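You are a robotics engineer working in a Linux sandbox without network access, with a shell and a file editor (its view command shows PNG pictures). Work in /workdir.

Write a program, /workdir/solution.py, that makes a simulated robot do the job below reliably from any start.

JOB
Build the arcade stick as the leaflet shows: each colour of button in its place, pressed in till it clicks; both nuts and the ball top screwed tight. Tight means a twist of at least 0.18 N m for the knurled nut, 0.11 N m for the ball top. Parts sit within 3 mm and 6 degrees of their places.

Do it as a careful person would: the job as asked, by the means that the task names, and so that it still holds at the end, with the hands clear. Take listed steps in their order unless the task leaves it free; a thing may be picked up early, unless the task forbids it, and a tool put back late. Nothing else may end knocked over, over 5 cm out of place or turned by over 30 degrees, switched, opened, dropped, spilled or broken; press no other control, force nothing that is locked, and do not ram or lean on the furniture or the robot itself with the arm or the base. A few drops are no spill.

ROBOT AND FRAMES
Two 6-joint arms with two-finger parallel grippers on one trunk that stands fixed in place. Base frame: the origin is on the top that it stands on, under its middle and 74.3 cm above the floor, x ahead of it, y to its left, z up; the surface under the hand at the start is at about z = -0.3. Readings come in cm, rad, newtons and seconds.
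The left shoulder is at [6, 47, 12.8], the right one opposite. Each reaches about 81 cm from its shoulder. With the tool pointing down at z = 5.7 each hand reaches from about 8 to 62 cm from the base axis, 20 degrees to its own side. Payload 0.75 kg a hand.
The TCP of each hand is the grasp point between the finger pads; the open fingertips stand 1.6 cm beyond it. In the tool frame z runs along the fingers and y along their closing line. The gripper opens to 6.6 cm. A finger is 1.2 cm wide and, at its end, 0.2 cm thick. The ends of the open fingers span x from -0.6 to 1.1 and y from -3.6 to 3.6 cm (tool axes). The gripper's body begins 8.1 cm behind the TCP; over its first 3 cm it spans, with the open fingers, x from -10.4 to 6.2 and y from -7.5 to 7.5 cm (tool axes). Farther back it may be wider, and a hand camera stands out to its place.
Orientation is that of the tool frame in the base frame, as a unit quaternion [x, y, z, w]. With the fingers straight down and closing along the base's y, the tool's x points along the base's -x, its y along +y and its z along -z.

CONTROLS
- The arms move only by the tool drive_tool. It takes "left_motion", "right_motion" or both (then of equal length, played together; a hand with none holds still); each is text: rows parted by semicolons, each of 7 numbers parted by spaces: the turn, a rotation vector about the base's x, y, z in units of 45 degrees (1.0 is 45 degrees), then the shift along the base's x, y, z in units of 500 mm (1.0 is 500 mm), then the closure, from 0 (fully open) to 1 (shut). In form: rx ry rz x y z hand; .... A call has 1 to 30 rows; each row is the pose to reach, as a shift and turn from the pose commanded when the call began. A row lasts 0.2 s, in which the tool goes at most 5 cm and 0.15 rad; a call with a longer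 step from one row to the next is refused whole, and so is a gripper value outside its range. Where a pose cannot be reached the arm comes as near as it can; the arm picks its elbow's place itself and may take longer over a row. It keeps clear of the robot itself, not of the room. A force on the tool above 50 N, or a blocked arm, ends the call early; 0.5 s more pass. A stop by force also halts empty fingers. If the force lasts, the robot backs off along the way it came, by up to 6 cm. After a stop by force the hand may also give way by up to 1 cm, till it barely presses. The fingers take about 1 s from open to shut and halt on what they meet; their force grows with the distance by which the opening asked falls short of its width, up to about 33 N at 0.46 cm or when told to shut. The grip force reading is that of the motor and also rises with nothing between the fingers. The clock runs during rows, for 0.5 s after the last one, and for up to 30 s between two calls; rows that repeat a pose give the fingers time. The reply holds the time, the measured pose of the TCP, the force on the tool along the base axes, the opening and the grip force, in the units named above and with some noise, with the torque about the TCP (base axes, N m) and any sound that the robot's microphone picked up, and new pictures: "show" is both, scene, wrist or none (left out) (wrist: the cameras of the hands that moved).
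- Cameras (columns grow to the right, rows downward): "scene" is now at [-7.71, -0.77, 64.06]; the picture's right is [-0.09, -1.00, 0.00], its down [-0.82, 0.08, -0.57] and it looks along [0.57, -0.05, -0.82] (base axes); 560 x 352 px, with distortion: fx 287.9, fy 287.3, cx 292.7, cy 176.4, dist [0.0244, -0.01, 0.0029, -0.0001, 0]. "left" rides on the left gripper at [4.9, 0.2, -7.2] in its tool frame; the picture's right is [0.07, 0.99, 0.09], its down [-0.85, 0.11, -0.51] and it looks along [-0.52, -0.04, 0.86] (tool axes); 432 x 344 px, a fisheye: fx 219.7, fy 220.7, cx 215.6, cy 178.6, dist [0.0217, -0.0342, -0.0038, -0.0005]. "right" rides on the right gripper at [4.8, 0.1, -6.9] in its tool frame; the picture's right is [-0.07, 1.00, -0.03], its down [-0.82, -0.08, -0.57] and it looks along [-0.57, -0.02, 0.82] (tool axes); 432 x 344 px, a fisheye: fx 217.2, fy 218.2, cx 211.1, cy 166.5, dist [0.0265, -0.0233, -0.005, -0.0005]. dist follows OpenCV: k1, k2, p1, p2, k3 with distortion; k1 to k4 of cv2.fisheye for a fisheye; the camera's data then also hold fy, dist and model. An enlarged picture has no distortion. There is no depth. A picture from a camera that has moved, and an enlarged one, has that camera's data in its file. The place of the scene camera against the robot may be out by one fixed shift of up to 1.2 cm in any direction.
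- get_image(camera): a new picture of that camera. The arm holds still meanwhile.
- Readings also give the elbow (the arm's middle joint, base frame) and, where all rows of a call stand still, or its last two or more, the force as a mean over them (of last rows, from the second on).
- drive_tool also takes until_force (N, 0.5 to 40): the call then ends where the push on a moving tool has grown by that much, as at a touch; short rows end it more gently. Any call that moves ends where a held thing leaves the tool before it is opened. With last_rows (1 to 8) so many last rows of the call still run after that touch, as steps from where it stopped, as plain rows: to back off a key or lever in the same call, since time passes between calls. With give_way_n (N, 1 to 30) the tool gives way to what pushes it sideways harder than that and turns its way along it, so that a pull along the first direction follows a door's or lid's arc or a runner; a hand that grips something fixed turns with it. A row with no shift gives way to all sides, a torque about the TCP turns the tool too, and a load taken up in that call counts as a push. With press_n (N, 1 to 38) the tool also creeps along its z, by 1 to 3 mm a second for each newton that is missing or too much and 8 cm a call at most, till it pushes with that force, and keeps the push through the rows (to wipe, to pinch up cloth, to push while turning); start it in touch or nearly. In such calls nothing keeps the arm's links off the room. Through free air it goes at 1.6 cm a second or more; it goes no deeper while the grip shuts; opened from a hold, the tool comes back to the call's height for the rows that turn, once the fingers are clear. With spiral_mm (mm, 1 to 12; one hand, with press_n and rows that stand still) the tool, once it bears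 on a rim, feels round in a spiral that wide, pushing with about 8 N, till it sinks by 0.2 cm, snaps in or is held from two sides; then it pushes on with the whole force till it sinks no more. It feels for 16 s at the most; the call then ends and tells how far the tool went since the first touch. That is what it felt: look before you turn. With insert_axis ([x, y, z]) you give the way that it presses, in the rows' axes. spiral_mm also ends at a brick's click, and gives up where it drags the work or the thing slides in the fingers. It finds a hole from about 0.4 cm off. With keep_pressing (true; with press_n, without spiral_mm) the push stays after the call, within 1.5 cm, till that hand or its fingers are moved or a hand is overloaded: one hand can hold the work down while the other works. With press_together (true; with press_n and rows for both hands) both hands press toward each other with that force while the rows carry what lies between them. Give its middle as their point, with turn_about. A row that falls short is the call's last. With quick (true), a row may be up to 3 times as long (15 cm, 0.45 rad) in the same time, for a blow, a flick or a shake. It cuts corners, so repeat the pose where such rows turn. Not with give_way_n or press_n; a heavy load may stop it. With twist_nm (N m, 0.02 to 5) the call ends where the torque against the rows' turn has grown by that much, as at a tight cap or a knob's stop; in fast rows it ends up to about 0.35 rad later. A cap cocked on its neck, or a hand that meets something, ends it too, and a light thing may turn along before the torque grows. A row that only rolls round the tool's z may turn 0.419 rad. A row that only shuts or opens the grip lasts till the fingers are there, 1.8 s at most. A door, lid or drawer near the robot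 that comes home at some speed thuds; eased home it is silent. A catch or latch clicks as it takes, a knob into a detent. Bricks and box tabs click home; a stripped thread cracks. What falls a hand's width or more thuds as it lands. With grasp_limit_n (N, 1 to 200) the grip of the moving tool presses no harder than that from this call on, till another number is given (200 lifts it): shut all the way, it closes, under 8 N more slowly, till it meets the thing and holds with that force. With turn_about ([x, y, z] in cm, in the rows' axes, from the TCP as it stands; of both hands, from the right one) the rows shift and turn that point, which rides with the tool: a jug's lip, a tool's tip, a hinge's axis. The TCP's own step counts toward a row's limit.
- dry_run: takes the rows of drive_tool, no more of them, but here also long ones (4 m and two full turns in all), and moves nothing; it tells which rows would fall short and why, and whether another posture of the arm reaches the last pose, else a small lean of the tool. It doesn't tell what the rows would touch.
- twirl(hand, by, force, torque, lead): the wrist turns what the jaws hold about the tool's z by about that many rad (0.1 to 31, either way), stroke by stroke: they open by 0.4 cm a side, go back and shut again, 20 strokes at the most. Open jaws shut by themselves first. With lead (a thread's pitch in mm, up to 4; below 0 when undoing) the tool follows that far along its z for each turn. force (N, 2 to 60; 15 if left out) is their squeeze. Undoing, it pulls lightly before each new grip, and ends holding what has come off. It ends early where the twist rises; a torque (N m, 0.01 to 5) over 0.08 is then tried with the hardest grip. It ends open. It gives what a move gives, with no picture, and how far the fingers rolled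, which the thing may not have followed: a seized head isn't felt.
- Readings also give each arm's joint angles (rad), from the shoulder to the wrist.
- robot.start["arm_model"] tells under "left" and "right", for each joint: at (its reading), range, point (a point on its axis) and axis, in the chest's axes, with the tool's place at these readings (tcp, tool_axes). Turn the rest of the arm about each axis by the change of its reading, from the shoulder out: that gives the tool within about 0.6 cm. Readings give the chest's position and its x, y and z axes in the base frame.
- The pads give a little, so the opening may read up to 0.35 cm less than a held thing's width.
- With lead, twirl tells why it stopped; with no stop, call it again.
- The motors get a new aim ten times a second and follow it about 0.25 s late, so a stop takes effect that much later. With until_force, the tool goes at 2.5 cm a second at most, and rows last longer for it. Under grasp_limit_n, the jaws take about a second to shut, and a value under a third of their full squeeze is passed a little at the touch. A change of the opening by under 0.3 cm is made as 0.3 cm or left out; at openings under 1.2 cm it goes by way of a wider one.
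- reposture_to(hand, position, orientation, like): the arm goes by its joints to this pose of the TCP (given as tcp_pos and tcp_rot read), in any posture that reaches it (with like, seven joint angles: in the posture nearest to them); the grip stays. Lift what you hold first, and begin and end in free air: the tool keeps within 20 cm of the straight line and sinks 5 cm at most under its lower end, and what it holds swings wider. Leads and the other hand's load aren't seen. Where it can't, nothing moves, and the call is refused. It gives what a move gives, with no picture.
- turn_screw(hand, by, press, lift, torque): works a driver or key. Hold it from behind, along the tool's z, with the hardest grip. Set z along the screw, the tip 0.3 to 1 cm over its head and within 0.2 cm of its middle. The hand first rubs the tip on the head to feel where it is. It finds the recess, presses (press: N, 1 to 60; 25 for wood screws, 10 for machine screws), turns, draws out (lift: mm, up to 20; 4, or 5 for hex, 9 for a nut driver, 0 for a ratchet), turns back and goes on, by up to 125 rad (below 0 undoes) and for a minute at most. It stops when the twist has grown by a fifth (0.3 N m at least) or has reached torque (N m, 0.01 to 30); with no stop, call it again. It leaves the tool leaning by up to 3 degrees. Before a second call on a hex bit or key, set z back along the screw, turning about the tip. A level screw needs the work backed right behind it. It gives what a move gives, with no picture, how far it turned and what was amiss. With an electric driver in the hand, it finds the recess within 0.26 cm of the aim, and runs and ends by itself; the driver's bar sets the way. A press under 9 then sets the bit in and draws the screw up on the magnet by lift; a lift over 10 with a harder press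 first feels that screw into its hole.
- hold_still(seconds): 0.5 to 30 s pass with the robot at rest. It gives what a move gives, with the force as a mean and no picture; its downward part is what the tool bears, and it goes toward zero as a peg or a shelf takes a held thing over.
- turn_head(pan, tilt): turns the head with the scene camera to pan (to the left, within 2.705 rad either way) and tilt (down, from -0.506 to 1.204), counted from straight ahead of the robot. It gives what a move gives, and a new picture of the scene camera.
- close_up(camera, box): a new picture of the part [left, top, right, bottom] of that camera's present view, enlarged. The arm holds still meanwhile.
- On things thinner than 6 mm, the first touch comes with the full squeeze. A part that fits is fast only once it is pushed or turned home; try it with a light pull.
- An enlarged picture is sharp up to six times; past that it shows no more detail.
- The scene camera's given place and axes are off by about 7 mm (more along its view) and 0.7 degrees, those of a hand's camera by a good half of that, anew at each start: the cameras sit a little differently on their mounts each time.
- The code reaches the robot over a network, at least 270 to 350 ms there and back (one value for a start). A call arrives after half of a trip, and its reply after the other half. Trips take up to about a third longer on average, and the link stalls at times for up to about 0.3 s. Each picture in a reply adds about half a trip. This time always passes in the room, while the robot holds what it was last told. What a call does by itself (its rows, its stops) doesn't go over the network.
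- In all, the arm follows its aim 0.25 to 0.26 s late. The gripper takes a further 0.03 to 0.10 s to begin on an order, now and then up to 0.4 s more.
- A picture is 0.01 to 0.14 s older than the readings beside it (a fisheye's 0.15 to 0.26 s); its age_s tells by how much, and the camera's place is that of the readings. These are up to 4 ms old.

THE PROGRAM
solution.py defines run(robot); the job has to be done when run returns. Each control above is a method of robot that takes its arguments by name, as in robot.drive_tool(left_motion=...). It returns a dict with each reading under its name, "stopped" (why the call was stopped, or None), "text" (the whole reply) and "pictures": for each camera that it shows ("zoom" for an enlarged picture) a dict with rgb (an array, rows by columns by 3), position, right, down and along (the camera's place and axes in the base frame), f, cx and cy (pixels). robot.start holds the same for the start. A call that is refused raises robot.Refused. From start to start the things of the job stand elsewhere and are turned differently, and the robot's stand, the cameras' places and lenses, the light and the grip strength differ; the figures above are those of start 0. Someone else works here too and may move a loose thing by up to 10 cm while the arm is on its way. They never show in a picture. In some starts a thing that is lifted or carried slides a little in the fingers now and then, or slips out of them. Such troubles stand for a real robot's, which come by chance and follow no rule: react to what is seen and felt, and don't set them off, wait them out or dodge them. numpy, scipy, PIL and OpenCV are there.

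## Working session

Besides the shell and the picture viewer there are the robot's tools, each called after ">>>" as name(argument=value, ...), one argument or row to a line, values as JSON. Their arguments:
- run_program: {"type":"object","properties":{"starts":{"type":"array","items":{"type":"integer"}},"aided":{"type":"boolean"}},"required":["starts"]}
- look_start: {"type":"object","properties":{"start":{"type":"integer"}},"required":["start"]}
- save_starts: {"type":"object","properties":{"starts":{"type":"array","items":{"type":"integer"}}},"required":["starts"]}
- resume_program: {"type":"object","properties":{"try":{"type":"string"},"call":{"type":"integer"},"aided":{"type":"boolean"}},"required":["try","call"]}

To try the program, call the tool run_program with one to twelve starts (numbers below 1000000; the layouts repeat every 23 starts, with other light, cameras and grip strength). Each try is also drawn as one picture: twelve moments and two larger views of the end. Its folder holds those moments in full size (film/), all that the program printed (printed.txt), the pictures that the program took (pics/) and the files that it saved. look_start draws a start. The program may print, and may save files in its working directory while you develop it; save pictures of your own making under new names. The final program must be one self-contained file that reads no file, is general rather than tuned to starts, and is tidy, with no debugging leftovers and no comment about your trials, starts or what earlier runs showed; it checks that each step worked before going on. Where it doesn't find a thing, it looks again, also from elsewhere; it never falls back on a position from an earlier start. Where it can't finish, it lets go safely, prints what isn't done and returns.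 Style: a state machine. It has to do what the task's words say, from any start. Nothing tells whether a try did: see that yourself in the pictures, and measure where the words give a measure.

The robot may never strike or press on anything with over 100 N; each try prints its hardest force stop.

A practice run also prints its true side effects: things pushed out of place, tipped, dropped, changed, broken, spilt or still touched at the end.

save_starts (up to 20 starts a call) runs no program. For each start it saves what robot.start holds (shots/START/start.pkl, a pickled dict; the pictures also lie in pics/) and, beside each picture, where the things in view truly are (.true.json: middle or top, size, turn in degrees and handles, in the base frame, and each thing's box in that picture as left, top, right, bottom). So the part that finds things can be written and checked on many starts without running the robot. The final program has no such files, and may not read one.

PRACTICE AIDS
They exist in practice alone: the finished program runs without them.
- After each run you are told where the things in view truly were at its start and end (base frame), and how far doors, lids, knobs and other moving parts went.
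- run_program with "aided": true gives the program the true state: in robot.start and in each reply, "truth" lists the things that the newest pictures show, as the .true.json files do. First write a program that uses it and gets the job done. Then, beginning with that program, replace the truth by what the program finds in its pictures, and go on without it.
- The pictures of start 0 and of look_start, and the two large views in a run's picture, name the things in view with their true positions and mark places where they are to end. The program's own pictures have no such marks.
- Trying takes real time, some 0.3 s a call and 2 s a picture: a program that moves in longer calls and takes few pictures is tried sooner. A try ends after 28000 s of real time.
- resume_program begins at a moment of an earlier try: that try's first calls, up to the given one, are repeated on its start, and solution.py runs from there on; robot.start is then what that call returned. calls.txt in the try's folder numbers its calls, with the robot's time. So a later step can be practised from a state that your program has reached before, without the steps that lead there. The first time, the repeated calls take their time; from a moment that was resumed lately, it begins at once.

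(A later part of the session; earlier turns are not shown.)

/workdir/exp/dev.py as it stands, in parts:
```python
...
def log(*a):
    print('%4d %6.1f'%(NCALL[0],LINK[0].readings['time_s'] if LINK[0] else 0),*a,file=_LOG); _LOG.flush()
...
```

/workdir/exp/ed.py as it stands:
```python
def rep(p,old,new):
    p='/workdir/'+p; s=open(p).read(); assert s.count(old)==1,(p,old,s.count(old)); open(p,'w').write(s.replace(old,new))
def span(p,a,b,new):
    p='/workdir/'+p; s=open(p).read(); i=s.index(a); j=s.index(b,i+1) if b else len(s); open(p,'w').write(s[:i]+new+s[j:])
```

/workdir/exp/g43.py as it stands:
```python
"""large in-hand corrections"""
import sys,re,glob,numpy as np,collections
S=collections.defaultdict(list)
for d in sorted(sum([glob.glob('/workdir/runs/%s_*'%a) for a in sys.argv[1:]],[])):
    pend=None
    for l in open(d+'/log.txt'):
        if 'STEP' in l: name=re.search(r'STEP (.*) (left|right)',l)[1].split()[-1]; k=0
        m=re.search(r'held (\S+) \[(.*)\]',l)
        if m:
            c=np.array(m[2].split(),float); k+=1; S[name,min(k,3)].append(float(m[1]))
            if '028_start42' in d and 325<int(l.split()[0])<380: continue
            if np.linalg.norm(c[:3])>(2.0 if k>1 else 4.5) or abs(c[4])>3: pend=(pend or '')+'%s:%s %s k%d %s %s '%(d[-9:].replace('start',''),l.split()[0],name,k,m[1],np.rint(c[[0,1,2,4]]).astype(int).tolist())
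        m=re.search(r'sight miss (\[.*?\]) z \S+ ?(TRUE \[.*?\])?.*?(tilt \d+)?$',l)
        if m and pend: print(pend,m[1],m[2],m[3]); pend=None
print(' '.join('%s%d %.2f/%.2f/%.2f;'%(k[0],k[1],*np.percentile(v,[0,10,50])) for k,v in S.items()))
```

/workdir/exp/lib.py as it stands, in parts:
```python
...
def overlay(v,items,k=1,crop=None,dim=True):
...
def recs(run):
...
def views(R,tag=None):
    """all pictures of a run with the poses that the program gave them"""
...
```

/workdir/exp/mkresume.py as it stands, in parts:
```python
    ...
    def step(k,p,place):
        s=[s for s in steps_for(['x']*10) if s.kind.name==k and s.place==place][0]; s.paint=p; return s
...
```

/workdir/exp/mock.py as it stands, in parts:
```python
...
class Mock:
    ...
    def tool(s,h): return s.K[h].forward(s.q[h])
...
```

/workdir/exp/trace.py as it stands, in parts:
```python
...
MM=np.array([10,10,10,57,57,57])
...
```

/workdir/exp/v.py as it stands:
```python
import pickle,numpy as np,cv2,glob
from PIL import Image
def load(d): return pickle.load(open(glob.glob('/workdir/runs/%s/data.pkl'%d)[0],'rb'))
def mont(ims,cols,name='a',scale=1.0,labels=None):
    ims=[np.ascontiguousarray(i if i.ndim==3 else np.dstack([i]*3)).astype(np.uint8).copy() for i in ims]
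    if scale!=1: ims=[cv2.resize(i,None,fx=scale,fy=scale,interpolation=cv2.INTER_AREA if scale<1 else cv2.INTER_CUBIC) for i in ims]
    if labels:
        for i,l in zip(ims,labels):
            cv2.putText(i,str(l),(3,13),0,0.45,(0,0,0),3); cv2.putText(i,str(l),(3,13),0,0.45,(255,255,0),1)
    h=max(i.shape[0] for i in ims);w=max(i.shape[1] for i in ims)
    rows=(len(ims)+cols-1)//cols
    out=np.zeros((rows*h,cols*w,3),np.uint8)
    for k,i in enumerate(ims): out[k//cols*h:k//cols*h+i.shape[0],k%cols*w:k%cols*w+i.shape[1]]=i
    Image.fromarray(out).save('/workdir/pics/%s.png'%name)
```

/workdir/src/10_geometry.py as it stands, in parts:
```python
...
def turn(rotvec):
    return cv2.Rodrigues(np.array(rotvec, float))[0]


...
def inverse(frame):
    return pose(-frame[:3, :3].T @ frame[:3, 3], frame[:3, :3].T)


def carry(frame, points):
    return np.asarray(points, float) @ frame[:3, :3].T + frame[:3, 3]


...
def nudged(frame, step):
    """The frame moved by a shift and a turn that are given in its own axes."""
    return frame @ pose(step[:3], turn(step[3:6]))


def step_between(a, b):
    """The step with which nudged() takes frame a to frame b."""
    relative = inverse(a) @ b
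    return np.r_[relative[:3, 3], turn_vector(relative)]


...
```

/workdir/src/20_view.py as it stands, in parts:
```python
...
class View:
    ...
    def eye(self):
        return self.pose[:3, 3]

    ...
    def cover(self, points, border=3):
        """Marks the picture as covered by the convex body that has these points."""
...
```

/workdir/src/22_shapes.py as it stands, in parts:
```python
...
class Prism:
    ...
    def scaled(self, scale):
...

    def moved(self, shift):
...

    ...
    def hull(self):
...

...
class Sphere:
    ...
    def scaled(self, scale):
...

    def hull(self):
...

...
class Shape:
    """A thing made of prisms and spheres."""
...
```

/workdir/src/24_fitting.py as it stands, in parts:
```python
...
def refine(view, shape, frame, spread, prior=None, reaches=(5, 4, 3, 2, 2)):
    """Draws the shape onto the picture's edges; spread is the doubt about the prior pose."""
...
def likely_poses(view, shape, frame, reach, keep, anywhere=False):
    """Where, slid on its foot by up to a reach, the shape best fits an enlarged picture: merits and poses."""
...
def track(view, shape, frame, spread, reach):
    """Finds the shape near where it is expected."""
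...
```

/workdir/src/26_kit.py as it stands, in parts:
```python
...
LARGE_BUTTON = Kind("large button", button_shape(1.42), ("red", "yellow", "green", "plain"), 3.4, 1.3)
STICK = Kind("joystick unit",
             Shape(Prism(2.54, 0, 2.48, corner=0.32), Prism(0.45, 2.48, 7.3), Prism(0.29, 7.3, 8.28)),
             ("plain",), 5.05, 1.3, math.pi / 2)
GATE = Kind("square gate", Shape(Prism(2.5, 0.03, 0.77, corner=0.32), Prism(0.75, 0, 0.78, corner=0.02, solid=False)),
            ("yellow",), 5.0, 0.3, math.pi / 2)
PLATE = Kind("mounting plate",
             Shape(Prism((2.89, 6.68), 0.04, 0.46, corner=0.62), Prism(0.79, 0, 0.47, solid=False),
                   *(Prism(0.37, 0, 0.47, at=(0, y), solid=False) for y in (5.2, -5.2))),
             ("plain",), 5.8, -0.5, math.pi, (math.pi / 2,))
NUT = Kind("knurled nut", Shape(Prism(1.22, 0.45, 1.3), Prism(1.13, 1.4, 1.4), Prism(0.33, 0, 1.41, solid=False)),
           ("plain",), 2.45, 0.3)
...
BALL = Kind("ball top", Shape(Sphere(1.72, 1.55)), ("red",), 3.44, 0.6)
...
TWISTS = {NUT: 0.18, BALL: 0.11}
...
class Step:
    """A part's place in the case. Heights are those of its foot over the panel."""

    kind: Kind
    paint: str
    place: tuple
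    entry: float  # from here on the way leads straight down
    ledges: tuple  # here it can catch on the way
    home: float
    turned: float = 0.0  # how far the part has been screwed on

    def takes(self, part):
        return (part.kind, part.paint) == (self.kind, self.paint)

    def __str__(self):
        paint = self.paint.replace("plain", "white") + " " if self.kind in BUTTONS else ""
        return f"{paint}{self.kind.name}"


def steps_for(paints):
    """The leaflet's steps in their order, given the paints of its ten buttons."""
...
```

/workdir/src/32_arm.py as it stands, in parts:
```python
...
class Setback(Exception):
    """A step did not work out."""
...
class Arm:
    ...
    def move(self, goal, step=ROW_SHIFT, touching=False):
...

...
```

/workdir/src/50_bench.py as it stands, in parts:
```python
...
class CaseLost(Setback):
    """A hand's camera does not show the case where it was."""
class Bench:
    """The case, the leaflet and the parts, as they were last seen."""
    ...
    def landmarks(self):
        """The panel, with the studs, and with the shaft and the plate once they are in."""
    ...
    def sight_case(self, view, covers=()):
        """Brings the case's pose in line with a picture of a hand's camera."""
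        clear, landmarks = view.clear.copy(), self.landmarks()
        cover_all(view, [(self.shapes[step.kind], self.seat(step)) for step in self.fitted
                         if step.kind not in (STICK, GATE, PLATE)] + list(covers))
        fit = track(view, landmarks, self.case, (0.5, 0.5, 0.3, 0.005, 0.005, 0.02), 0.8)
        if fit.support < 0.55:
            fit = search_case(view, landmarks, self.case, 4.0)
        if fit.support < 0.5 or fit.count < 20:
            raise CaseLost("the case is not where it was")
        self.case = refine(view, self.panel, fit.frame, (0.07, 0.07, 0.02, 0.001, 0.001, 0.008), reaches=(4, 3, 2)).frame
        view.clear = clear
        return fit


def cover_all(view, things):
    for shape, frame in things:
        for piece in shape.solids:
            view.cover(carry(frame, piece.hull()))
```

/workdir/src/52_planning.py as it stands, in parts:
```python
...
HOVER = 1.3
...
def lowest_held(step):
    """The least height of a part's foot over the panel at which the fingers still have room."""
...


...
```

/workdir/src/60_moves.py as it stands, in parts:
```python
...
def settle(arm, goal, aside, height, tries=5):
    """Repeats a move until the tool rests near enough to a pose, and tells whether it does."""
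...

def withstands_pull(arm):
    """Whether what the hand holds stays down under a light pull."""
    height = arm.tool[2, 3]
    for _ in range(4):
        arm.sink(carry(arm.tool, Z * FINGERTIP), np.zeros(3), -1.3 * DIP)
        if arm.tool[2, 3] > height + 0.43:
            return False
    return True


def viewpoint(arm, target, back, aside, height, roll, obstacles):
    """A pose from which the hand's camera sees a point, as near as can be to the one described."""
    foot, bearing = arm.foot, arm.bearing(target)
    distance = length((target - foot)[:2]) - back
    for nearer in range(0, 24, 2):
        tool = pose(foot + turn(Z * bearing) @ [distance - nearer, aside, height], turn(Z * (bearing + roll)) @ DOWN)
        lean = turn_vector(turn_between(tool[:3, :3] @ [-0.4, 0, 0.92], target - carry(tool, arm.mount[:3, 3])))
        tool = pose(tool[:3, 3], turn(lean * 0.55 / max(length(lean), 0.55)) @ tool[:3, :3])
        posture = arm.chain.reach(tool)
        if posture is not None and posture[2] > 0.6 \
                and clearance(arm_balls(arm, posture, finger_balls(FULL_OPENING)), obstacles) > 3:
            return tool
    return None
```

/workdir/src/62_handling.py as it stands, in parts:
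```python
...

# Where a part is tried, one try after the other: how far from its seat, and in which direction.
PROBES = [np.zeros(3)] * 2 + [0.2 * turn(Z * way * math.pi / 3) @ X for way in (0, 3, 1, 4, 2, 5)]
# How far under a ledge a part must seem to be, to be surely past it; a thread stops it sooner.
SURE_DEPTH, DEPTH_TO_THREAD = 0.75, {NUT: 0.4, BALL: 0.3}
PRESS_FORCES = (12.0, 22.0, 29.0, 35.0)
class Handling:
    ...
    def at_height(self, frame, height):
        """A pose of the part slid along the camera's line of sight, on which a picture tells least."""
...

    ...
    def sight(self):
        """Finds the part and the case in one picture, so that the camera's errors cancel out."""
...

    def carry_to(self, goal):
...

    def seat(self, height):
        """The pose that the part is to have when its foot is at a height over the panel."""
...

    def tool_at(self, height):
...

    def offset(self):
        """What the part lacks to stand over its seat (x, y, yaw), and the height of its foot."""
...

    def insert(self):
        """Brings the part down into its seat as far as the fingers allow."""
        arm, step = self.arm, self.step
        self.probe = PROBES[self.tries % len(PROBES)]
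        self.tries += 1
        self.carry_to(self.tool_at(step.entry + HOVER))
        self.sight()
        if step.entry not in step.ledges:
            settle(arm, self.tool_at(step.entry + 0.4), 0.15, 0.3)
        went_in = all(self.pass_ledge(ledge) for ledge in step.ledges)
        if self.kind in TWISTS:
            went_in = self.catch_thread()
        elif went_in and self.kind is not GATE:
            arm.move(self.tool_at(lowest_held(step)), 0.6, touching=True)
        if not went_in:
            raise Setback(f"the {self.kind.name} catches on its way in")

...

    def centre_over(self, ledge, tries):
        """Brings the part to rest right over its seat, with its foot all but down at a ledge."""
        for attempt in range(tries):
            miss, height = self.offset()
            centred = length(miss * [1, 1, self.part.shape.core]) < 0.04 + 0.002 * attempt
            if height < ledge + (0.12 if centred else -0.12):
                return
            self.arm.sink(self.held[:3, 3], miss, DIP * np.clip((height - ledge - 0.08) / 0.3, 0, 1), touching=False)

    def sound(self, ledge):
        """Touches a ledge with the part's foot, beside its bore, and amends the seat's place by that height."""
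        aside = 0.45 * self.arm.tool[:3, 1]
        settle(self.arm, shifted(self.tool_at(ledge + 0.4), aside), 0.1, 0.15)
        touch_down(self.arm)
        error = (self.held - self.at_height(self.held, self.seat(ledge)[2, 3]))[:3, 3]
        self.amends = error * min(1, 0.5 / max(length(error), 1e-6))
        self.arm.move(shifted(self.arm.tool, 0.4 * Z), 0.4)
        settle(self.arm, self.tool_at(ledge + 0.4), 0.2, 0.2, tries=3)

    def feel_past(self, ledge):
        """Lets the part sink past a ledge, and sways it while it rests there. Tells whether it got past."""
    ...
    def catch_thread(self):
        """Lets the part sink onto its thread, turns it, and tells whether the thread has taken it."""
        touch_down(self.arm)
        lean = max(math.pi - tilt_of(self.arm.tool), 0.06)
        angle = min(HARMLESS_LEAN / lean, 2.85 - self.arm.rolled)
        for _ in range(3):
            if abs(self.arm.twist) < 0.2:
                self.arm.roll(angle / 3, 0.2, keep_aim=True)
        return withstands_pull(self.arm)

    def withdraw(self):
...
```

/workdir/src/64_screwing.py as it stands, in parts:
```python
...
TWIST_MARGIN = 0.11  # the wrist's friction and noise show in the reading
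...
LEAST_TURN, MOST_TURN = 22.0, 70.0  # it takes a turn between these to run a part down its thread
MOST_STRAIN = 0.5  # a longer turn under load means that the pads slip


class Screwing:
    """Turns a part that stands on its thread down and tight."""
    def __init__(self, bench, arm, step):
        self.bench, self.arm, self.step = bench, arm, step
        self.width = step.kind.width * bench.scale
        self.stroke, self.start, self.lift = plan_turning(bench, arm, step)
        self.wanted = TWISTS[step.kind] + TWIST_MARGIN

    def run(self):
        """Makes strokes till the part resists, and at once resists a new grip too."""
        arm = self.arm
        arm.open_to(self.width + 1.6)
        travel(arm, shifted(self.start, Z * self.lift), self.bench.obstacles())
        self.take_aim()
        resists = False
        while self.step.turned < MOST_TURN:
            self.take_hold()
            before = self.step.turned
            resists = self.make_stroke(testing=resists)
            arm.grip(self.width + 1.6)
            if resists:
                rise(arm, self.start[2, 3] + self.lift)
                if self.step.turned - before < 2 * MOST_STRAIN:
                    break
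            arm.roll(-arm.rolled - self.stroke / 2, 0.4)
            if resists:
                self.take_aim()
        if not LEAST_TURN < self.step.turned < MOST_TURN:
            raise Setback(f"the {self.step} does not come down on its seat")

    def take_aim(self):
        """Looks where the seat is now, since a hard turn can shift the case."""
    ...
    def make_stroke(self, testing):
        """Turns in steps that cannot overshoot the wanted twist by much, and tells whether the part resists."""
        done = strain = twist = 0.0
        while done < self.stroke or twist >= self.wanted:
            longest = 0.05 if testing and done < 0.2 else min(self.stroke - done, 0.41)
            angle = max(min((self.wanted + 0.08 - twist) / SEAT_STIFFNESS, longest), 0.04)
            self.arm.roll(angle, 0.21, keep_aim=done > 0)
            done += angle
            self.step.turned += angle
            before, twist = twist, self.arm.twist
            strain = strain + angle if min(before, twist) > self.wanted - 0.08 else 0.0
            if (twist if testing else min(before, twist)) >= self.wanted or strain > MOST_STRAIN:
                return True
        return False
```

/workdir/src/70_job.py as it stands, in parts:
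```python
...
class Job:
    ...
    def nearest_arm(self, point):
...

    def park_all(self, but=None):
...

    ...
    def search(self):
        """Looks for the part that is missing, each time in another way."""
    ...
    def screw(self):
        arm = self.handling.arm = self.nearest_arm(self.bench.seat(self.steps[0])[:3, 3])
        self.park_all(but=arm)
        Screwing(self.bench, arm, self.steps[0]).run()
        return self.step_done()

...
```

View /workdir/pics/a.png

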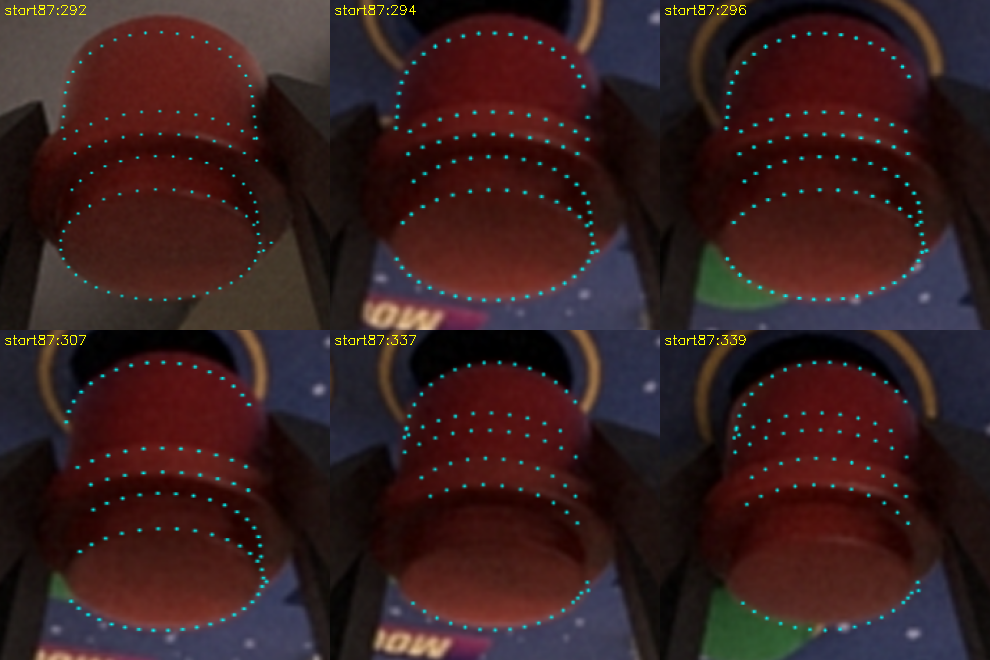

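```bash
cd /workdir; cat src/24_fitting.py; sed -n 1,60p exp/lib.py
```

```text
# --------------------------------------------------------------------------
# Fitting a shape's edges to a picture
# --------------------------------------------------------------------------

WARMTH = np.array([0.6, 0.4, -0.7], np.float32)
PROFILE_STEP = 0.5


@dataclass
class Fit:
    """A fitted pose, and how well the picture bears it out."""

    frame: np.ndarray
    support: float = 0.0  # the share of its edge points that lie on edges of the picture
    least_support: float = 0.0  # the same among the edges of the slant that fares worst
    count: int = 0
    information: np.ndarray = field(default_factory=lambda: np.zeros((6, 6)))


def outline_in(view, shape, frame):
    """The edge points that the picture shows: places, pixels, normals and stripe marks."""
    to_camera = inverse(view.pose) @ frame
    points, along, stripe = shape.edges(inverse(to_camera)[:3, 3])
    pixels = view.project_local(carry(to_camera, points))
    tangents = unit(view.project_local(carry(to_camera, points + 0.01 * along)) - pixels)
    return points, pixels, tangents[:, ::-1] * [1, -1], stripe


def edge_offsets(view, pixels, normals, stripe, reach, pixels_per_cm):
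    """How far along each normal the picture's edge lies, and how clear it is (0 to 1)."""
    offsets = np.arange(-reach - 6, reach + 6.01, PROFILE_STEP)
    grid = pixels[:, None] + normals[:, None] * offsets[None, :, None]
    sideways = (normals[:, ::-1] * [1, -1])[:, None] * min(1.5, 0.07 * pixels_per_cm)
    profile = (view.sample(grid - sideways) + view.sample(grid) + view.sample(grid + sideways)) / 3
    slope = ndimage.gaussian_filter1d(profile, 0.8 / PROFILE_STEP, axis=1, order=1) / PROFILE_STEP
    strength = np.linalg.norm(slope, axis=2)
    if stripe.any():
        width = np.clip(0.08 * pixels_per_cm, 0.9, 3.0) / PROFILE_STEP
        warm = profile[stripe] @ WARMTH
        strength[stripe] = (ndimage.gaussian_filter1d(warm, width, axis=1)
                            - ndimage.gaussian_filter1d(warm, 1.8 * width, axis=1))
    before, here, after = strength[:, :-2], strength[:, 1:-1], strength[:, 2:]
    offsets = offsets[1:-1]
    peak = (here > before) & (here >= after) & (here > view.grain) & (np.abs(offsets) <= reach)
    merit = np.where(peak, np.sqrt(np.abs(here)) * np.exp(-(offsets / reach) ** 2), 0.0)
    rows, best = np.arange(len(pixels)), merit.argmax(1)
    a, b, c = before[rows, best], here[rows, best], after[rows, best]
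    fine = np.clip(0.5 * (a - c) / np.minimum(a - 2 * b + c, -1e-6), -1, 1)
    floor = ndimage.minimum_filter1d(here, int(8 / PROFILE_STEP) + 1, axis=1)[rows, best]
    clarity = np.clip((b - floor) / (1.2 * view.grain) - 0.5, 0, 1) * peak[rows, best]
    return offsets[best] + PROFILE_STEP * fine, clarity


def refine(view, shape, frame, spread, prior=None, reaches=(5, 4, 3, 2, 2)):
    """Draws the shape onto the picture's edges; spread is the doubt about the prior pose."""
    prior = frame if prior is None else prior
    stiffness = np.diag(1 / np.asarray(spread, float) ** 2)
    for reach in reaches:
        points, pixels, normals, stripe = outline_in(view, shape, frame)
        shown = view.shows(pixels)
        if shown.sum() < 12:
            return Fit(frame)
        points, pixels, normals = points[shown], pixels[shown], normals[shown]
        scale = view.pixels_per_cm(carry(frame, points.mean(0)))
        miss, clarity = edge_offsets(view, pixels, normals, stripe[shown], reach, scale)
        moved = [view.project(carry(nudged(frame, step), points)) for step in 1e-4 * np.eye(6)]
        jacobian = ((np.array(moved) - pixels) * normals).sum(2).T / 1e-4
        away, step = step_between(prior, frame), np.zeros(6)
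        for width in (0.6, 0.4, 0.3):
            weight = 2 * clarity / (1 + ((miss - jacobian @ step) / (width * reach)) ** 2) ** 2
            information = jacobian.T @ (jacobian * weight[:, None])
            step = np.linalg.solve(information + stiffness, jacobian.T @ (weight * miss) - stiffness @ away)
        frame = nudged(frame, step)
    tolerance = max(0.9, 0.035 * scale)
    borne = clarity * (np.abs(miss - jacobian @ step) < tolerance)
    slants = np.cos(np.arctan2(*normals.T) - np.arange(6)[:, None] * math.pi / 6) ** 4 + 1e-6
    least = (slants @ borne / slants.sum(1)).min()
    return Fit(frame, float(borne.mean()), float(least), int(borne.sum()), information)


def likely_poses(view, shape, frame, reach, keep, anywhere=False):
    """Where, slid on its foot by up to a reach, the shape best fits an enlarged picture: merits and poses."""
    points, pixels, normals, stripe = outline_in(view, shape, frame)
    shown = np.flatnonzero(view.shows(pixels) | anywhere)
    if len(shown) < 12:
        return []
    shown = shown[::len(shown) // 160 + 1]
    scale = view.pixels_per_cm(carry(frame, points[shown].mean(0)))
    stride = 1 if reach * scale < 12 else 2 if reach * scale < 36 else 3
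    count = int(reach * scale / stride) + 1
    steps = np.arange(-count, count + 1) * stride / scale
    shifts = np.stack(np.meshgrid(steps, steps, 0.0), -1).reshape(-1, 3)
    to_camera = inverse(view.pose) @ frame
    x, y, depth = (carry(to_camera, points[shown]).T[:, None].astype(np.float32, order="C")
                   + (to_camera[:3, :3] @ shifts.T)[..., None].astype(np.float32))
    gain = np.float32(view.focal[0]) / np.maximum(depth, 0.05)
    columns = np.clip(x * gain + float(view.centre[0] + 0.5), 0, view.width - 1).astype(int)
    rows = np.clip(y * gain + float(view.centre[1] + 0.5), 0, view.height - 1).astype(int)
    slant = np.arctan2(normals[shown, 1], normals[shown, 0])
    layers = np.where(stripe[shown], EDGE_LAYERS, np.rint(slant / math.pi * EDGE_LAYERS) % EDGE_LAYERS)
    merit = view.edge_maps(stride)[layers.astype(int), rows, columns].mean(1).reshape(len(steps), -1)
    peaks = np.flatnonzero(merit == ndimage.maximum_filter(merit, 5))
    peaks = peaks[np.argsort(-merit.flat[peaks])[:keep]]
    return [(float(merit.flat[i]), frame @ pose(shifts[i])) for i in peaks]


def track(view, shape, frame, spread, reach):
    """Finds the shape near where it is expected."""
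    starts = [frame] + [start for _, start in likely_poses(view, shape, frame, reach, 2)]
    return max((refine(view, shape, start, spread, frame) for start in starts), key=lambda fit: fit.support)
import glob,sys
PIXEL_ORIGIN=0.0
for f in sorted(glob.glob('/workdir/src/*.py')):
    exec(compile(open(f).read(),f,'exec'),globals())
from v import *
np.set_printoptions(precision=2, suppress=True, linewidth=170)
def tool_of(st,h): return pose(st[h+'_tcp_pos'],Rotation.from_quat(st[h+'_tcp_rot']).as_matrix())
def overlay(v,items,k=1,crop=None,dim=True):
    im=np.clip(v.rgb,0,255).astype('u1').copy()
    if dim: im[v.clear==0]=im[v.clear==0]*0.7+np.array([0,40,0])
    im=cv2.resize(im,None,fx=k,fy=k,interpolation=cv2.INTER_CUBIC); A=[]
    for sh,fr in items:
        _,px,_,_=outline_in(v,sh,fr); px=px[v.shows(px)]; A.append(px)
        for p in px: cv2.circle(im,tuple(np.rint(((p+.5)*k-.5)*16).astype(int).tolist()),10,(0,255,255),-1,cv2.LINE_AA,4)
    if crop and len(A[0]):
        c=(A[0].min(0)+A[0].max(0))/2*k; r=int((A[0].max(0)-A[0].min(0)).max()*.62*k)
        im=cv2.resize(cv2.getRectSubPix(im,(2*r,2*r),tuple(map(float,c))),(crop,crop),interpolation=cv2.INTER_AREA)
    return im
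def geofit(make,x0,obs,sig,reaches=(5,4,3,2,2)):
    """obs: list of [view, frame, scale, spread, prior]; fits the shape parameters over all views (Schur on the poses)"""
    x=np.array(x0,float); n=len(x)
    for reach in reaches:
        H=np.diag(1/np.broadcast_to(sig,n)**2.); g=-H@(x-x0); base=make(x); var=[make(x+1e-3*e) for e in np.eye(n)]
        for o in obs:
            v,fr,s,spread,prior=o[:5]; sh=base.scaled(s) if s else base
            o[1]=fr=refine(v,sh,fr,spread,prior,(reach,reach)).frame
            P,px,nm,stp=outline_in(v,sh,fr); ok=v.shows(px); P,px,nm,stp=P[ok],px[ok],nm[ok],stp[ok]
            if len(P)<12: continue
            miss,cl=edge_offsets(v,px,nm,stp,reach,v.pixels_per_cm(carry(fr,P.mean(0))))
            Jp=((np.array([v.project(carry(nudged(fr,e),P)) for e in 1e-4*np.eye(6)])-px)*nm).sum(2).T/1e-4
            Jx=[]
            for b in var:
                _,q,_,_=outline_in(v,b.scaled(s) if s else b,fr); d=px[:,None]-q[None]; j=(d**2).sum(2).argmin(1); e=q[j]-px
                Jx.append(np.where(np.linalg.norm(e,axis=1)<.2,(e*nm).sum(1),0)/1e-3)
            Jx=np.array(Jx).T; w=cl/(1+(miss/(.5*reach))**2)**2; S=np.diag(1/np.array(spread,float)**2)
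            A=Jp.T@(Jp*w[:,None])+S; B=Jx.T@(Jp*w[:,None]); Ai=np.linalg.inv(A)
            H=H+Jx.T@(Jx*w[:,None])-B@Ai@B.T; g=g+Jx.T@(w*miss)-B@Ai@(Jp.T@(w*miss)-S@step_between(prior,fr))
        x=x+np.linalg.solve(H,g)
    return x,np.sqrt(np.diag(np.linalg.inv(H)))
def recs(run):
    d=glob.glob('/workdir/runs/%s'%run)[0]; out=[]
    with open(d+'/rec.pkl','rb') as f:
        while True:
            try: out.append(pickle.load(f))
            except Exception: break
    files=sorted(glob.glob(d+'/pics/*_zoom.png'),key=lambda f:int(f.split('/')[-1].split('_')[0])); files=iter(files[-sum(r['kind']=='call' and 'zoom' in r['pics'] for r in out):])
    for r in out:
        r['dir']=d
        if r['kind']=='call' and 'zoom' in r['pics']: r['file']=next(files,None)
    return out
def view_of(r,cam='zoom'):
    p=dict(r['pics'][cam]); p['rgb']=np.array(Image.open(r['file']).convert('RGB')); return View(p)
def views(R,tag=None):
    """all pictures of a run with the poses that the program gave them"""
    sp={r['n']:r['pose'] for r in R[::-1] if r['kind']=='sview'}
    placed={r['n']:r for r in R if r['kind']=='view'}; fix=[r['fix'] for r in R if r['kind']=='cal']; out=[]
    for r in R:
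        if r['kind']=='call' and 'zoom' in r['pics'] and (tag is None or r['tag'].startswith(tag)):
            v=view_of(r); v.r=r; v.n=r['n']; v.tag=r['tag']
            if r['n'] in placed:
```

```bash
cd /workdir/exp
cat > g63.py <<'EOF'
from lib import *
R=recs('032_start87'); sc=[r['scale'] for r in R if r['kind']=='cal'][0]
sh=LARGE_BUTTON.shape.scaled(sc); MM=np.array([10,10,10,57,57,57])
for n in (292,294,296):
    v=views([r for r in R if r['n']==n or r['kind']=='cal'])[0]
    f=[r['frame'] for r in R if r['kind']=='fit' and r['n']==n and r['name']!='case'][0]
    prior=f@inverse(nudged(np.eye(4),np.array([4.7,.1,4.4,.9,-1.6,0])/MM))
    sp=(0.2,0.1,0.15,0.015,0.02,1e-4)
    print(n,'grain',v.grain,'kept',refine(v,sh,prior,(0.01,0.01,0.01,0.002,0.002,1e-4),reaches=(2,2)).support)
    for m,s in [(0,prior)]+likely_poses(v,sh,prior,.6,4):
        g=refine(v,sh,s,sp,prior); print('  %.2f'%m,step_between(prior,s)[:2]*10,'->',step_between(prior,g.frame)*MM,'%.2f %.2f %d'%(g.support,g.least_support,g.count))
    if n==294: ims=[overlay(v,[(sh,prior)],k=3,crop=400),overlay(v,[(sh,refine(v,sh,prior,sp).frame)],k=3,crop=400)]
mont(ims,2,'a')
EOF
python3 g63.py; python3 g43.py 030 032 | cut -c1-900
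```

```text
292 grain 1.87032527923584 kept 0.16851334273815155
  0.00 [0. 0.] -> [-0.38  0.11 -0.1   0.41 -0.21 -0.  ] 0.22 0.18 21
  0.26 [5.22 0.  ] -> [ 5.25  0.36  0.41  0.07 -1.3   0.  ] 0.35 0.30 39
  0.12 [-0.75  0.  ] -> [-0.54  0.21 -0.04  0.58 -0.1  -0.  ] 0.21 0.17 21
  0.12 [-5.97  0.  ] -> [-3.21  0.04 -2.35  0.21 -0.85 -0.  ] 0.17 0.12 17
294 grain 2.2026554107666017 kept 0.2715413272380829
  0.00 [0. 0.] -> [-1.51  0.34  0.96  0.56 -0.36  0.  ] 0.33 0.31 30
  0.28 [-6.35  0.53] -> [-6.15  0.07 -0.35 -0.25  1.22  0.  ] 0.35 0.29 33
  0.27 [ 6.35 -0.53] -> [ 0.39  0.81  5.97  0.82  1.31 -0.  ] 0.59 0.41 54
  0.26 [3.7 0. ] -> [ 5.02  0.32  0.3   0.79 -2.67 -0.  ] 0.52 0.47 51
  0.18 [-1.06  0.  ] -> [-1.55  0.33  0.99  0.56 -0.34 -0.  ] 0.32 0.29 30
296 grain 2.178355598449707 kept 0.3618451952934265
  0.00 [0. 0.] -> [ 0.8   0.38 -0.33  0.34 -1.01 -0.  ] 0.40 0.30 37
  0.28 [0. 0.] -> [ 0.8   0.38 -0.33  0.34 -1.01 -0.  ] 0.40 0.30 37
  0.28 [5.31 0.  ] -> [ 2.97  0.17  2.48 -0.86  0.47  0.  ] 0.39 0.37 37
  0.26 [ 3.18 -0.53] -> [ 2.4  -0.23  0.67  0.57  0.14  0.  ] 0.51 0.46 46
  0.20 [-5.31  0.  ] -> [-4.13 -0.38 -1.14 -0.1  -0.51 -0.  ] 0.27 0.25 26
0_47:423 unit k2 0.64 [-2, -1, -2, 3]  [-2.1 3.3 0.0] TRUE [-0.4 1.1] tilt 4
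0_52:142 button k1 0.63 [2, 0, -4, 0]  [0.4 -2.8 0.0] TRUE [-0.5 1.4] tilt 1
0_54:341 button k1 0.73 [4, 0, 4, 1]  [1.6 -0.4 0.0] TRUE [-2.2 -0.6] tilt 3
0_56:341 button k1 0.66 [0, 0, 2, 3]  [-0.1 0.7 0.0] TRUE [-1.4 0.2] tilt 1
0_60:86 button k1 0.54 [2, 0, -4, 0]  [0.1 1.2 0.0] None None
0_60:278 button k3 0.76 [-1, 0, 2, 0]  [1.4 -1.1 0.0] TRUE [-1.3 1.2] tilt 0
0_61:204 button k1 0.70 [3, 2, -4, 0]  [7.0 1.2 0.0] None None
0_61:307 button k1 0.77 [1, 2, -5, 0]  [0.2 1.4 0.0] TRUE [0.6 -1.7] tilt 1
0_61:380 button k1 0.66 [2, 2, -5, 1]  [1.9 -1.4 0.0] TRUE [-1.5 0.5] tilt 2
0_61:416 button k2 0.81 [1, 1, -4, 1]  [-0.8 0.4 0.0] TRUE [-0.0 0.0] tilt 1
0_61:447 button k1 0.72 [1, 2, -4, 1]  [-1.4 0.8 0.0] TRUE [1.1 -0.7] tilt 1
0_61:515 button k1 0.56 [1, 2, -3, -3]  [0.3 0.1 0.0] TRUE [0.9 -1.4] tilt 3
0_63:476 nut k2 0.94 [-1, 0, -2, 2]  [-1.3 -2.0 0.0] TRUE [1.2 1.1] tilt 4
0_64:175 button k2 0.74 [-2, 1, 1, 0]  [1.6 3.8 0.0] TRUE [-0.8 -3.4] tilt 2
0_64:352 button k2 0.69 [-1, 0, 2, 3]  [1.8 2.0 0.0] TRUE [-0.8 -1.1] tilt 3
0_65:139 button k4 0.50 [2, 0, 2, 1]  [1.3 0.5 0.0] None None
0_65:397 button k1 0.68 [-2, 0, 6, 0] 0_65:400 button k2 0.77 [-2, 1, 2, 0]  [3.5 -0.7 0.0] TRUE [-2.6 1.5] tilt 2
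0_65:415 button k4 0.83 [-1, 0, 2, 2]  [1.1 -0.0 0.0] TRUE [-0.8 -0.2] tilt 0
0_65:835 nut k2 0.88 [0, 0, 3, 0]  [1.0 -1.6 0.0] TRUE [0.2 0.9] tilt 1
0_65:837 nut k3 0.82 [0, 0, -2, 1]  [-0.3 -0.4 0.0] TRUE [0.8 -0.3] tilt 1
2_71:95 button k2 0.60 [0, 1, -2, 1]  [1.1 1.2 0.0] None None
2_71:163 button k3 0.71 [-2, 0, 1, -1]  [1.2 1.1 0.0] None None
2_73:396 unit k2 0.62 [-1, 0, 2, -1]  [0.1 -1.8 -0.1] TRUE [-0.2 -0.3] tilt 2
2_74:252 button k1 0.66 [0, 0, 4, -3]  [-0.5 -0.3 0.0] TRUE [0.7 0.9] tilt 3
2_80:499 nut k3 0.93 [-1, 0, 2, -1]  [-1.9 0.4 0.0] TRUE [4.3 -1.8] tilt 2
2_80:519 nut k4 0.99 [0, 0, -4, 2]  [0.0 -1.1 0.0] TRUE [2.1 0.3] tilt 3
2_80:623 nut k1 0.47 [5, 1, 2, 1]  [0.4 -0.2 0.0] TRUE [-3.4 3.5] tilt 88
2_87:292 button k1 0.63 [5, 0, 4, -2]  [-0.5 -2.2 0.0] TRUE [-3.7 -0.7] tilt 3
2_87:307 button k4 0.59 [-4, 0, 3, 3]  [6.1 2.6 0.0] TRUE [-7.7 -3.7] tilt 5
2_87:337 button k8 0.64 [-1, 1, 2, -13]  [2.6 1.9 0.0] TRUE [-3.8 -3.8] tilt 4
button1 0.38/0.63/0.71; button2 0.47/0.55/0.66; button3 0.36/0.54/0.67; unit1 0.56/0.71/0.81; unit2 0.44/0.62/0.76; unit3 0.39/0.60/0.77; gate1 0.93/0.94/0.98; gate2 0.64/0.75/0.84; gate3 0.75/0.89/0.92; plate1 0.80/0.84/0.88; plate2 0.84/0.85/0.94; plate3 0.81/0.87/0.92; nut1 0.47/0.79/0.89; nut2 0.52/0.74/0.92; nut3 0.46/0.82/0.91; washer1 0.81/0.84/0.90; washer2 0.60/0.65/0.74; washer3 0.62/0.71/0.76; sleeve1 0.95/0.96/0.98; sleeve2 0.00/0.66/0.83; sleeve3 0.00/0.00/0.86; top1 0.85/0.98/1.00; top2 0.76/0.78/0.91; top3 0.78/0.80/0.93;
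```

View /workdir/pics/a.png

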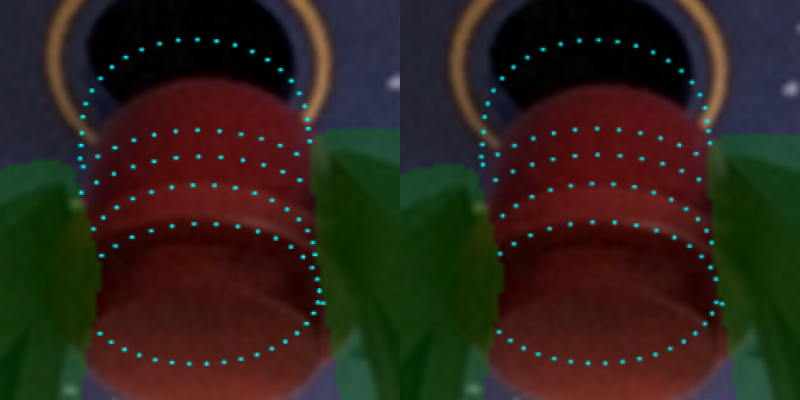

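```bash
cd /workdir/exp; cat > _e.py <<'EOF'
from ed import *
H='src/62_handling.py'
span(H,'# Where a part is tried, one try','# How far under a ledge','''# How far from its seat a part is tried with one grip, and how the direction turns from try to try.
PROBES, PROBE_TURN = (0.0, 0.0, 0.12, 0.17, 0.22), 2.4
''')
rep(H,'{NUT: 0.4, BALL: 0.3}','{NUT: 0.35, BALL: 0.17}')
span(H,'        self.probe = PROBES[self.tries % len(PROBES)]','    def centre_over','''        self.probe = PROBES[self.tries] * turn(Z * PROBE_TURN * step.tries) @ X
        self.tries += 1
        step.tries += 1
        self.carry_to(self.tool_at(step.entry + HOVER))
        self.sight()
        if step.entry not in step.ledges:
            settle(arm, self.tool_at(step.entry + 0.4), 0.15, 0.3)
        if not all(self.pass_ledge(ledge) for ledge in step.ledges):
            raise Setback(f"the {self.kind.name} catches on its way in")
        if self.kind in TWISTS:
            self.catch_thread()
        elif self.kind is not GATE:
            arm.move(self.tool_at(lowest_held(step)), 0.6, touching=True)

    def pass_ledge(self, ledge):
        """Takes the part past a height at which it can catch, and tells whether that worked."""
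        if self.offset()[1] > ledge + 0.7:
            settle(self.arm, self.tool_at(ledge + 0.4), 0.2, 0.2, tries=3)
            self.sight()
        self.touched = True
        if self.kind in TWISTS:
            self.sound(ledge)
        if self.kind is GATE:
            # The fingers do not fit into the well beside the gate, so it is let go right over it.
            self.centre_over(ledge, tries=20)
            return True
        self.centre_over(ledge, tries=4)
        return self.feel_past(ledge)

''')
rep(H,'aside = 0.45 * self.arm.tool[:3, 1]','aside = 0.42 * self.arm.tool[:3, 1] - self.probe')
rep(H,'        error = (self.held - self.at_height(','        error = self.amends + (self.held - self.at_height(')
rep(H,'''"""Lets the part sink onto its thread, turns it, and tells whether the thread has taken it."""''','''"""Lets the part sink onto its thread, and turns it so that the thread takes it."""''')
rep(H,'''        return withstands_pull(self.arm)
''','')
span('src/60_moves.py','def withstands_pull','def viewpoint','')
rep('src/26_kit.py','''    turned: float = 0.0  # how far''','''    tries: int = 0
    turned: float = 0.0  # how far''')
rep('src/50_bench.py','''        if fit.support < 0.5 or fit.count < 20:
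            raise CaseLost("the case is not where it was")
''','''            if fit.support < 0.5 or fit.count < 20:
                raise CaseLost("the case is not where it was")
''')
EOF
python3 _e.py; cd ..; cat > exp/g64.py <<'EOF'
from lib import *
for run,n in (('032_start72',481),('032_start72',487),('032_start72',509),('032_start74',463),('032_start85',478)):
    R=recs(run); sn=[r for r in R if r['kind']=='snap' and r['n']<=n][-1]; sc=sn['scale']
    b=Bench([],sn['case'],sc); b.fitted=steps_for(['red']*10)[:12]
    v=views([r for r in R if r['n']==n or r['kind']=='cal'])[0]
    f=[r['frame'] for r in R if r['kind']=='fit' and r['n']==n and r['name']!='case'][0]
    try: fit=b.sight_case(v,[(b.shapes[PLATE],f)]); print(run,n,fit.support,fit.count,step_between(sn['case'],b.case)*[10,10,10,57,57,57])
    except Setback as e: print(run,n,e)
EOF
cd exp; python3 g64.py; grep -n "def cover" -A12 ../src/20_view.py
```

```text
032_start72 481 the case is not where it was
032_start72 487 the case is not where it was
032_start72 509 the case is not where it was
032_start74 463 the case is not where it was
032_start85 478 0.9829891324043274 16 [ 0.13 -0.02  0.81  0.04  0.02 -0.16]
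97:    def cover(self, points, border=3):
98-        """Marks the picture as covered by the convex body that has these points."""
99-        local = carry(inverse(self.pose), points)
100-        if local[:, 2].max() < 0.5:
101-            return
102-        local[:, 2] = np.maximum(local[:, 2], 0.5)
103-        hull = cv2.convexHull(np.rint(self.project_local(local)).astype(np.int32))
104-        cv2.fillConvexPoly(self.clear, hull, 0)
105-        cv2.polylines(self.clear, [hull], True, 0, 2 * border)
106-        self._edge_maps = {}
107-
108-    def edge_maps(self, stride):
109-        """How much of an edge of each slant, and of a warm stripe, lies near each pixel."""
```

```bash
cd /workdir/exp; cat > g64.py <<'EOF'
from lib import *
import collections
E=collections.defaultdict(list)
def variant(b,view,covers,mode):
    lm=b.landmarks(); panel=b.panel
    if mode=='caps':
        extra=[p.moved(np.r_[s.place,s.home]*b.scale) for s in b.fitted[:10] for p in b.shapes[s.kind].solids[1:]]
        lm=Shape(*lm.pieces,*extra)
    else:
        for s in b.fitted[:10]:
            for p in b.shapes[s.kind].solids[(0 if mode=='old' else 1):]: view.cover(carry(b.seat(s),p.hull()),3 if mode in('old','top3') else 1)
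    cover_all(view,covers)
    fit=track(view,lm,b.case,(0.5,0.5,0.3,0.005,0.005,0.02),0.8)
    return fit,refine(view,panel,fit.frame,(0.07,0.07,0.02,0.001,0.001,0.008),reaches=(4,3,2)).frame
for d in sorted(glob.glob('/workdir/runs/03[02]_*')+glob.glob('/workdir/runs/028_*')):
    run=d.split('/')[-1]; R=recs(run)
    ns=[r['n'] for r in R if r['kind']=='fit' and r['name']=='mounting plate' and r['what']=='held' and r['tag']=='insert']
    for n in ns:
        sn=[r for r in R if r['kind']=='snap' and r['n']<=n][-1]; sc=sn['scale']
        b=Bench([],sn['case'],sc); b.fitted=steps_for(['red']*10)[:12]
        f=[r['frame'] for r in R if r['kind']=='fit' and r['n']==n and r['name']!='case'][0]
        c=[r for r in R if r['kind']=='call' and r['n']==n][0]; T=c.get('truth') or c.get('reply',c.get('r',{})).get('truth')
        tc=[t for t in T if 'case' in t['name']]; tp=[t for t in T if 'plate' in t['name']]
        if not(tc and tp): continue
        true=(np.array(tp[0]['centre'])-tc[0]['centre'])[:2]; low=(f-b.case)[2,3]<4
        for mode in ('old','top3','top1','caps'):
            v=views([r for r in R if r['n']==n or r['kind']=='cal'])[0]
            fit,case=variant(b,v,[(b.shapes[PLATE],f)],mode)
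            E[mode,low].append((*(((f-case)[:2,3]-true)*10),fit.support,fit.count))
for k,v in E.items():
    v=np.array(v); print(k,len(v),'mean',v[:,:2].mean(0),'sd',v[:,:2].std(0),'sup',np.percentile(v[:,2],[0,10,50]),'n',np.percentile(v[:,3],[0,10,50]))
EOF
grep -n "rec('call'" dev.py; timeout 560 python3 g64.py
```

```text
15:    rec('call',control=control,args={k:v for k,v in arguments.items() if 'motion' not in k},pics={c:{k:v for k,v in p.items() if k!='rgb'} for c,p in r['pictures'].items()},
('old', np.False_) 39 mean [ 0.   -0.09] sd [1.02 0.69] sup [0.   0.   0.98] n [ 0.  0. 47.]
('top3', np.False_) 39 mean [-0.02 -0.08] sd [1.04 0.68] sup [0.   0.   0.98] n [ 0.  0. 51.]
('top1', np.False_) 39 mean [ 0.02 -0.2 ] sd [1.   0.74] sup [0.9  0.97 0.99] n [ 74.  85. 155.]
('caps', np.False_) 39 mean [ 0.03 -0.22] sd [0.99 0.72] sup [0.77 0.8  0.85] n [416.  454.2 717. ]
('old', np.True_) 34 mean [-0.02  0.08] sd [0.88 0.56] sup [0.89 0.94 0.98] n [54.  62.3 75.5]
('top3', np.True_) 34 mean [-0.02  0.08] sd [0.88 0.57] sup [0.89 0.95 0.98] n [58.  65.9 81.5]
('top1', np.True_) 34 mean [0.   0.06] sd [0.88 0.56] sup [0.89 0.96 0.99] n [ 86.  105.9 137. ]
('caps', np.True_) 34 mean [-0.    0.09] sd [0.87 0.56] sup [0.79 0.81 0.85] n [198.  220.3 353.5]
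```

```bash
cd /workdir/exp; cat > _e.py <<'EOF'
from ed import *
B='src/50_bench.py'
rep(B,'''            if fit.support < 0.5 or fit.count < 20:
                raise CaseLost("the case is not where it was")
''','''        if fit.support < 0.5 or fit.count < 20:
            raise CaseLost("the case is not where it was")
''')
rep(B,'''        cover_all(view, [(self.shapes[step.kind], self.seat(step)) for step in self.fitted
                         if step.kind not in (STICK, GATE, PLATE)] + list(covers))
''','''        cover_all(view, covers)
        cover_all(view, [(self.shapes[step.kind], self.seat(step)) for step in self.fitted
                         if step.kind not in (STICK, GATE, PLATE)], border=1)
''')
rep(B,'''def cover_all(view, things):''','''def cover_all(view, things, border=3):''')
rep(B,'''            view.cover(carry(frame, piece.hull()))''','''            view.cover(carry(frame, piece.hull()), border)''')
S='src/64_screwing.py'
rep(S,'''MOST_STRAIN = 0.5  # a longer turn under load means that the pads slip
''','''# A longer turn under load, or fingers that close by more than this, mean that the pads slip.
MOST_STRAIN, MOST_CLOSING = 0.5, 0.2
''')
rep(S,'''        self.wanted = TWISTS[step.kind] + TWIST_MARGIN
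''','''        self.wanted = TWISTS[step.kind] + TWIST_MARGIN
        self.hardest = 0.0
''')
rep(S,'''"""Makes strokes till the part resists, and at once resists a new grip too."""''','''"""Makes strokes till the part resists, and at once resists a new grip too. Returns the hardest twist."""''')
rep(S,'''        resists = False
        while''','''        resists = self.step.turned > LEAST_TURN
        while''')
rep(S,'''            before = self.step.turned
            resists = self.make_stroke(testing=resists)
''','''            before, testing = self.step.turned, resists
            resists = self.make_stroke(testing)
''')
rep(S,'''                if self.step.turned - before < 2 * MOST_STRAIN:''','''                if testing and self.step.turned - before < 2.5 * MOST_STRAIN:''')
rep(S,'''does not come down on its seat")
''','''does not come down on its seat")
        return self.hardest
''')
rep(S,'''        done = strain = twist = 0.0
''','''        done = strain = twist = 0.0
        gripped = self.arm.opening
''')
rep(S,'''            strain = strain + angle if min(before, twist) > self.wanted - 0.08 else 0.0
            if (twist if testing else min(before, twist)) >= self.wanted or strain > MOST_STRAIN:
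''','''            self.hardest = max(self.hardest, twist)
            strain = strain + angle if min(before, twist) > self.wanted - 0.08 else 0.0
            slips = strain > MOST_STRAIN or self.arm.opening < gripped - MOST_CLOSING
            if slips or (twist if testing else min(before, twist)) >= self.wanted:
''')
rep('src/70_job.py','''        arm = self.handling.arm = self.nearest_arm(self.bench.seat(self.steps[0])[:3, 3])
        self.park_all(but=arm)
        Screwing(self.bench, arm, self.steps[0]).run()
''','''        step = self.steps[0]
        arm = self.handling.arm = self.nearest_arm(self.bench.seat(step)[:3, 3])
        self.park_all(but=arm)
        twist = Screwing(self.bench, arm, step).run()
        if twist < TWISTS[step.kind] + TWIST_MARGIN / 2:
            self.undone.append(f"{step} (screwed down, but the fingers slip on it before it is surely tight)")
''')
EOF
python3 _e.py; cat > g65.py <<'EOF'
"""spread of the opening during free-running strokes"""
import glob,re,numpy as np
D=[]
for d in sorted(glob.glob('/workdir/runs/03[02]_*')+glob.glob('/workdir/runs/028_*')):
    cur=[]
    for l in open(d+'/log.txt'):
        m=re.search(r'roll (\S+) got \S+ +M (\S+) .* w (\S+) g (\d+)',l)
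        if m and float(m[1])>0: cur.append((float(m[2]),float(m[3]),l.split()[0]))
        else:
            if len(cur)>3:
                drop=cur[0][1]-min(c[1] for c in cur); D.append(drop)
                if drop>.09: print(d[-11:],cur[0][2],' '.join('%.2f/%.2f'%c[:2] for c in cur[-8:]))
            cur=[]
print(len(D),np.percentile(D,[50,90,95]))
EOF
python3 g65.py
```

```text
028_start24 658 0.12/2.56 0.26/2.56 0.50/2.56 0.21/2.53 0.40/2.46 0.42/2.43
028_start25 777 0.14/2.36 0.10/2.34 -0.03/2.30 0.05/2.28 0.09/2.30 0.27/2.16 -0.02/1.95 0.15/1.46
028_start25 1012 0.02/3.30 0.02/3.30 0.02/3.30 0.04/3.30 0.08/3.30 0.18/3.18 0.64/3.17 0.74/3.19
028_start27 1071 0.04/3.08 0.04/3.06 0.04/3.06 0.05/3.06 0.13/3.06 0.12/3.06 0.45/3.02 0.50/2.98
028_start30 790 0.26/2.55 0.24/2.58 0.19/2.55 0.12/2.55 0.33/2.46 0.26/2.46 0.17/2.43 -0.01/1.86
028_start30 810 -0.01/2.52 0.31/2.49 0.20/1.98 0.57/1.98 0.50/1.98
028_start30 822 0.21/2.40 0.18/2.40 0.21/2.34 -0.17/2.19
028_start32 640 0.06/2.45 0.04/2.45 0.05/2.45 0.05/2.45 0.24/2.45 0.18/2.41 0.33/2.34 0.32/2.34
028_start32 1160 0.06/3.42 0.06/3.42 0.03/3.42 0.06/3.42 0.12/3.42 0.17/3.42 0.45/3.38 0.26/3.31
028_start35 894 0.07/2.29 -0.02/2.25 0.03/2.23 0.08/2.18 0.29/2.25 0.08/2.16 0.16/1.36
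028_start35 1162 0.06/3.19 0.03/3.19 0.02/3.19 0.17/3.19 0.27/3.19 0.12/3.15 0.41/3.07 0.44/3.07
030_start52 658 0.04/2.39 0.08/2.39 0.07/2.39 0.23/2.39 0.04/2.29 0.33/2.29 0.45/2.29
030_start54 628 0.09/2.38 0.05/2.38 0.07/2.38 0.04/2.38 0.09/2.38 0.06/2.38 0.04/2.38 0.02/2.38
030_start54 648 0.18/2.52 0.27/2.52 0.10/2.45 0.44/2.41 0.46/2.41
030_start65 817 0.19/2.29 0.19/2.29 -0.01/2.26 0.01/2.24 0.09/2.21 0.46/2.00
032_start73 637 0.12/2.21 0.14/2.20 0.03/2.17 -0.02/2.15 0.10/2.11 0.50/1.90
032_start74 905 0.04/2.25 0.08/2.25 0.07/2.25 0.20/2.25 0.12/2.23 0.28/2.06 0.34/2.02 0.41/2.02
032_start77 718 0.15/2.48 0.01/2.45 0.36/2.38 0.34/2.41
032_start80 572 0.02/2.15 0.01/2.15 -0.00/2.15 0.03/2.15 -0.01/2.15 0.02/2.15 0.09/0.50 0.06/0.50
032_start86 671 0.08/2.35 0.06/2.35 0.03/2.34 0.19/2.34 0.26/2.26 0.30/2.26 0.40/2.26
032_start87 784 0.02/2.12 0.03/2.12 0.10/2.12 0.06/2.12 0.18/2.12 0.32/2.14 0.12/2.11 0.12/1.58
032_start87 802 0.17/2.12 0.33/2.14 0.28/2.18 0.25/2.20 0.11/2.11 -0.05/1.84 0.17/1.37
032_start87 846 0.28/2.16 0.01/2.16 -0.14/1.93 0.53/1.69 0.50/1.69
769 [0.   0.04 0.07]
```

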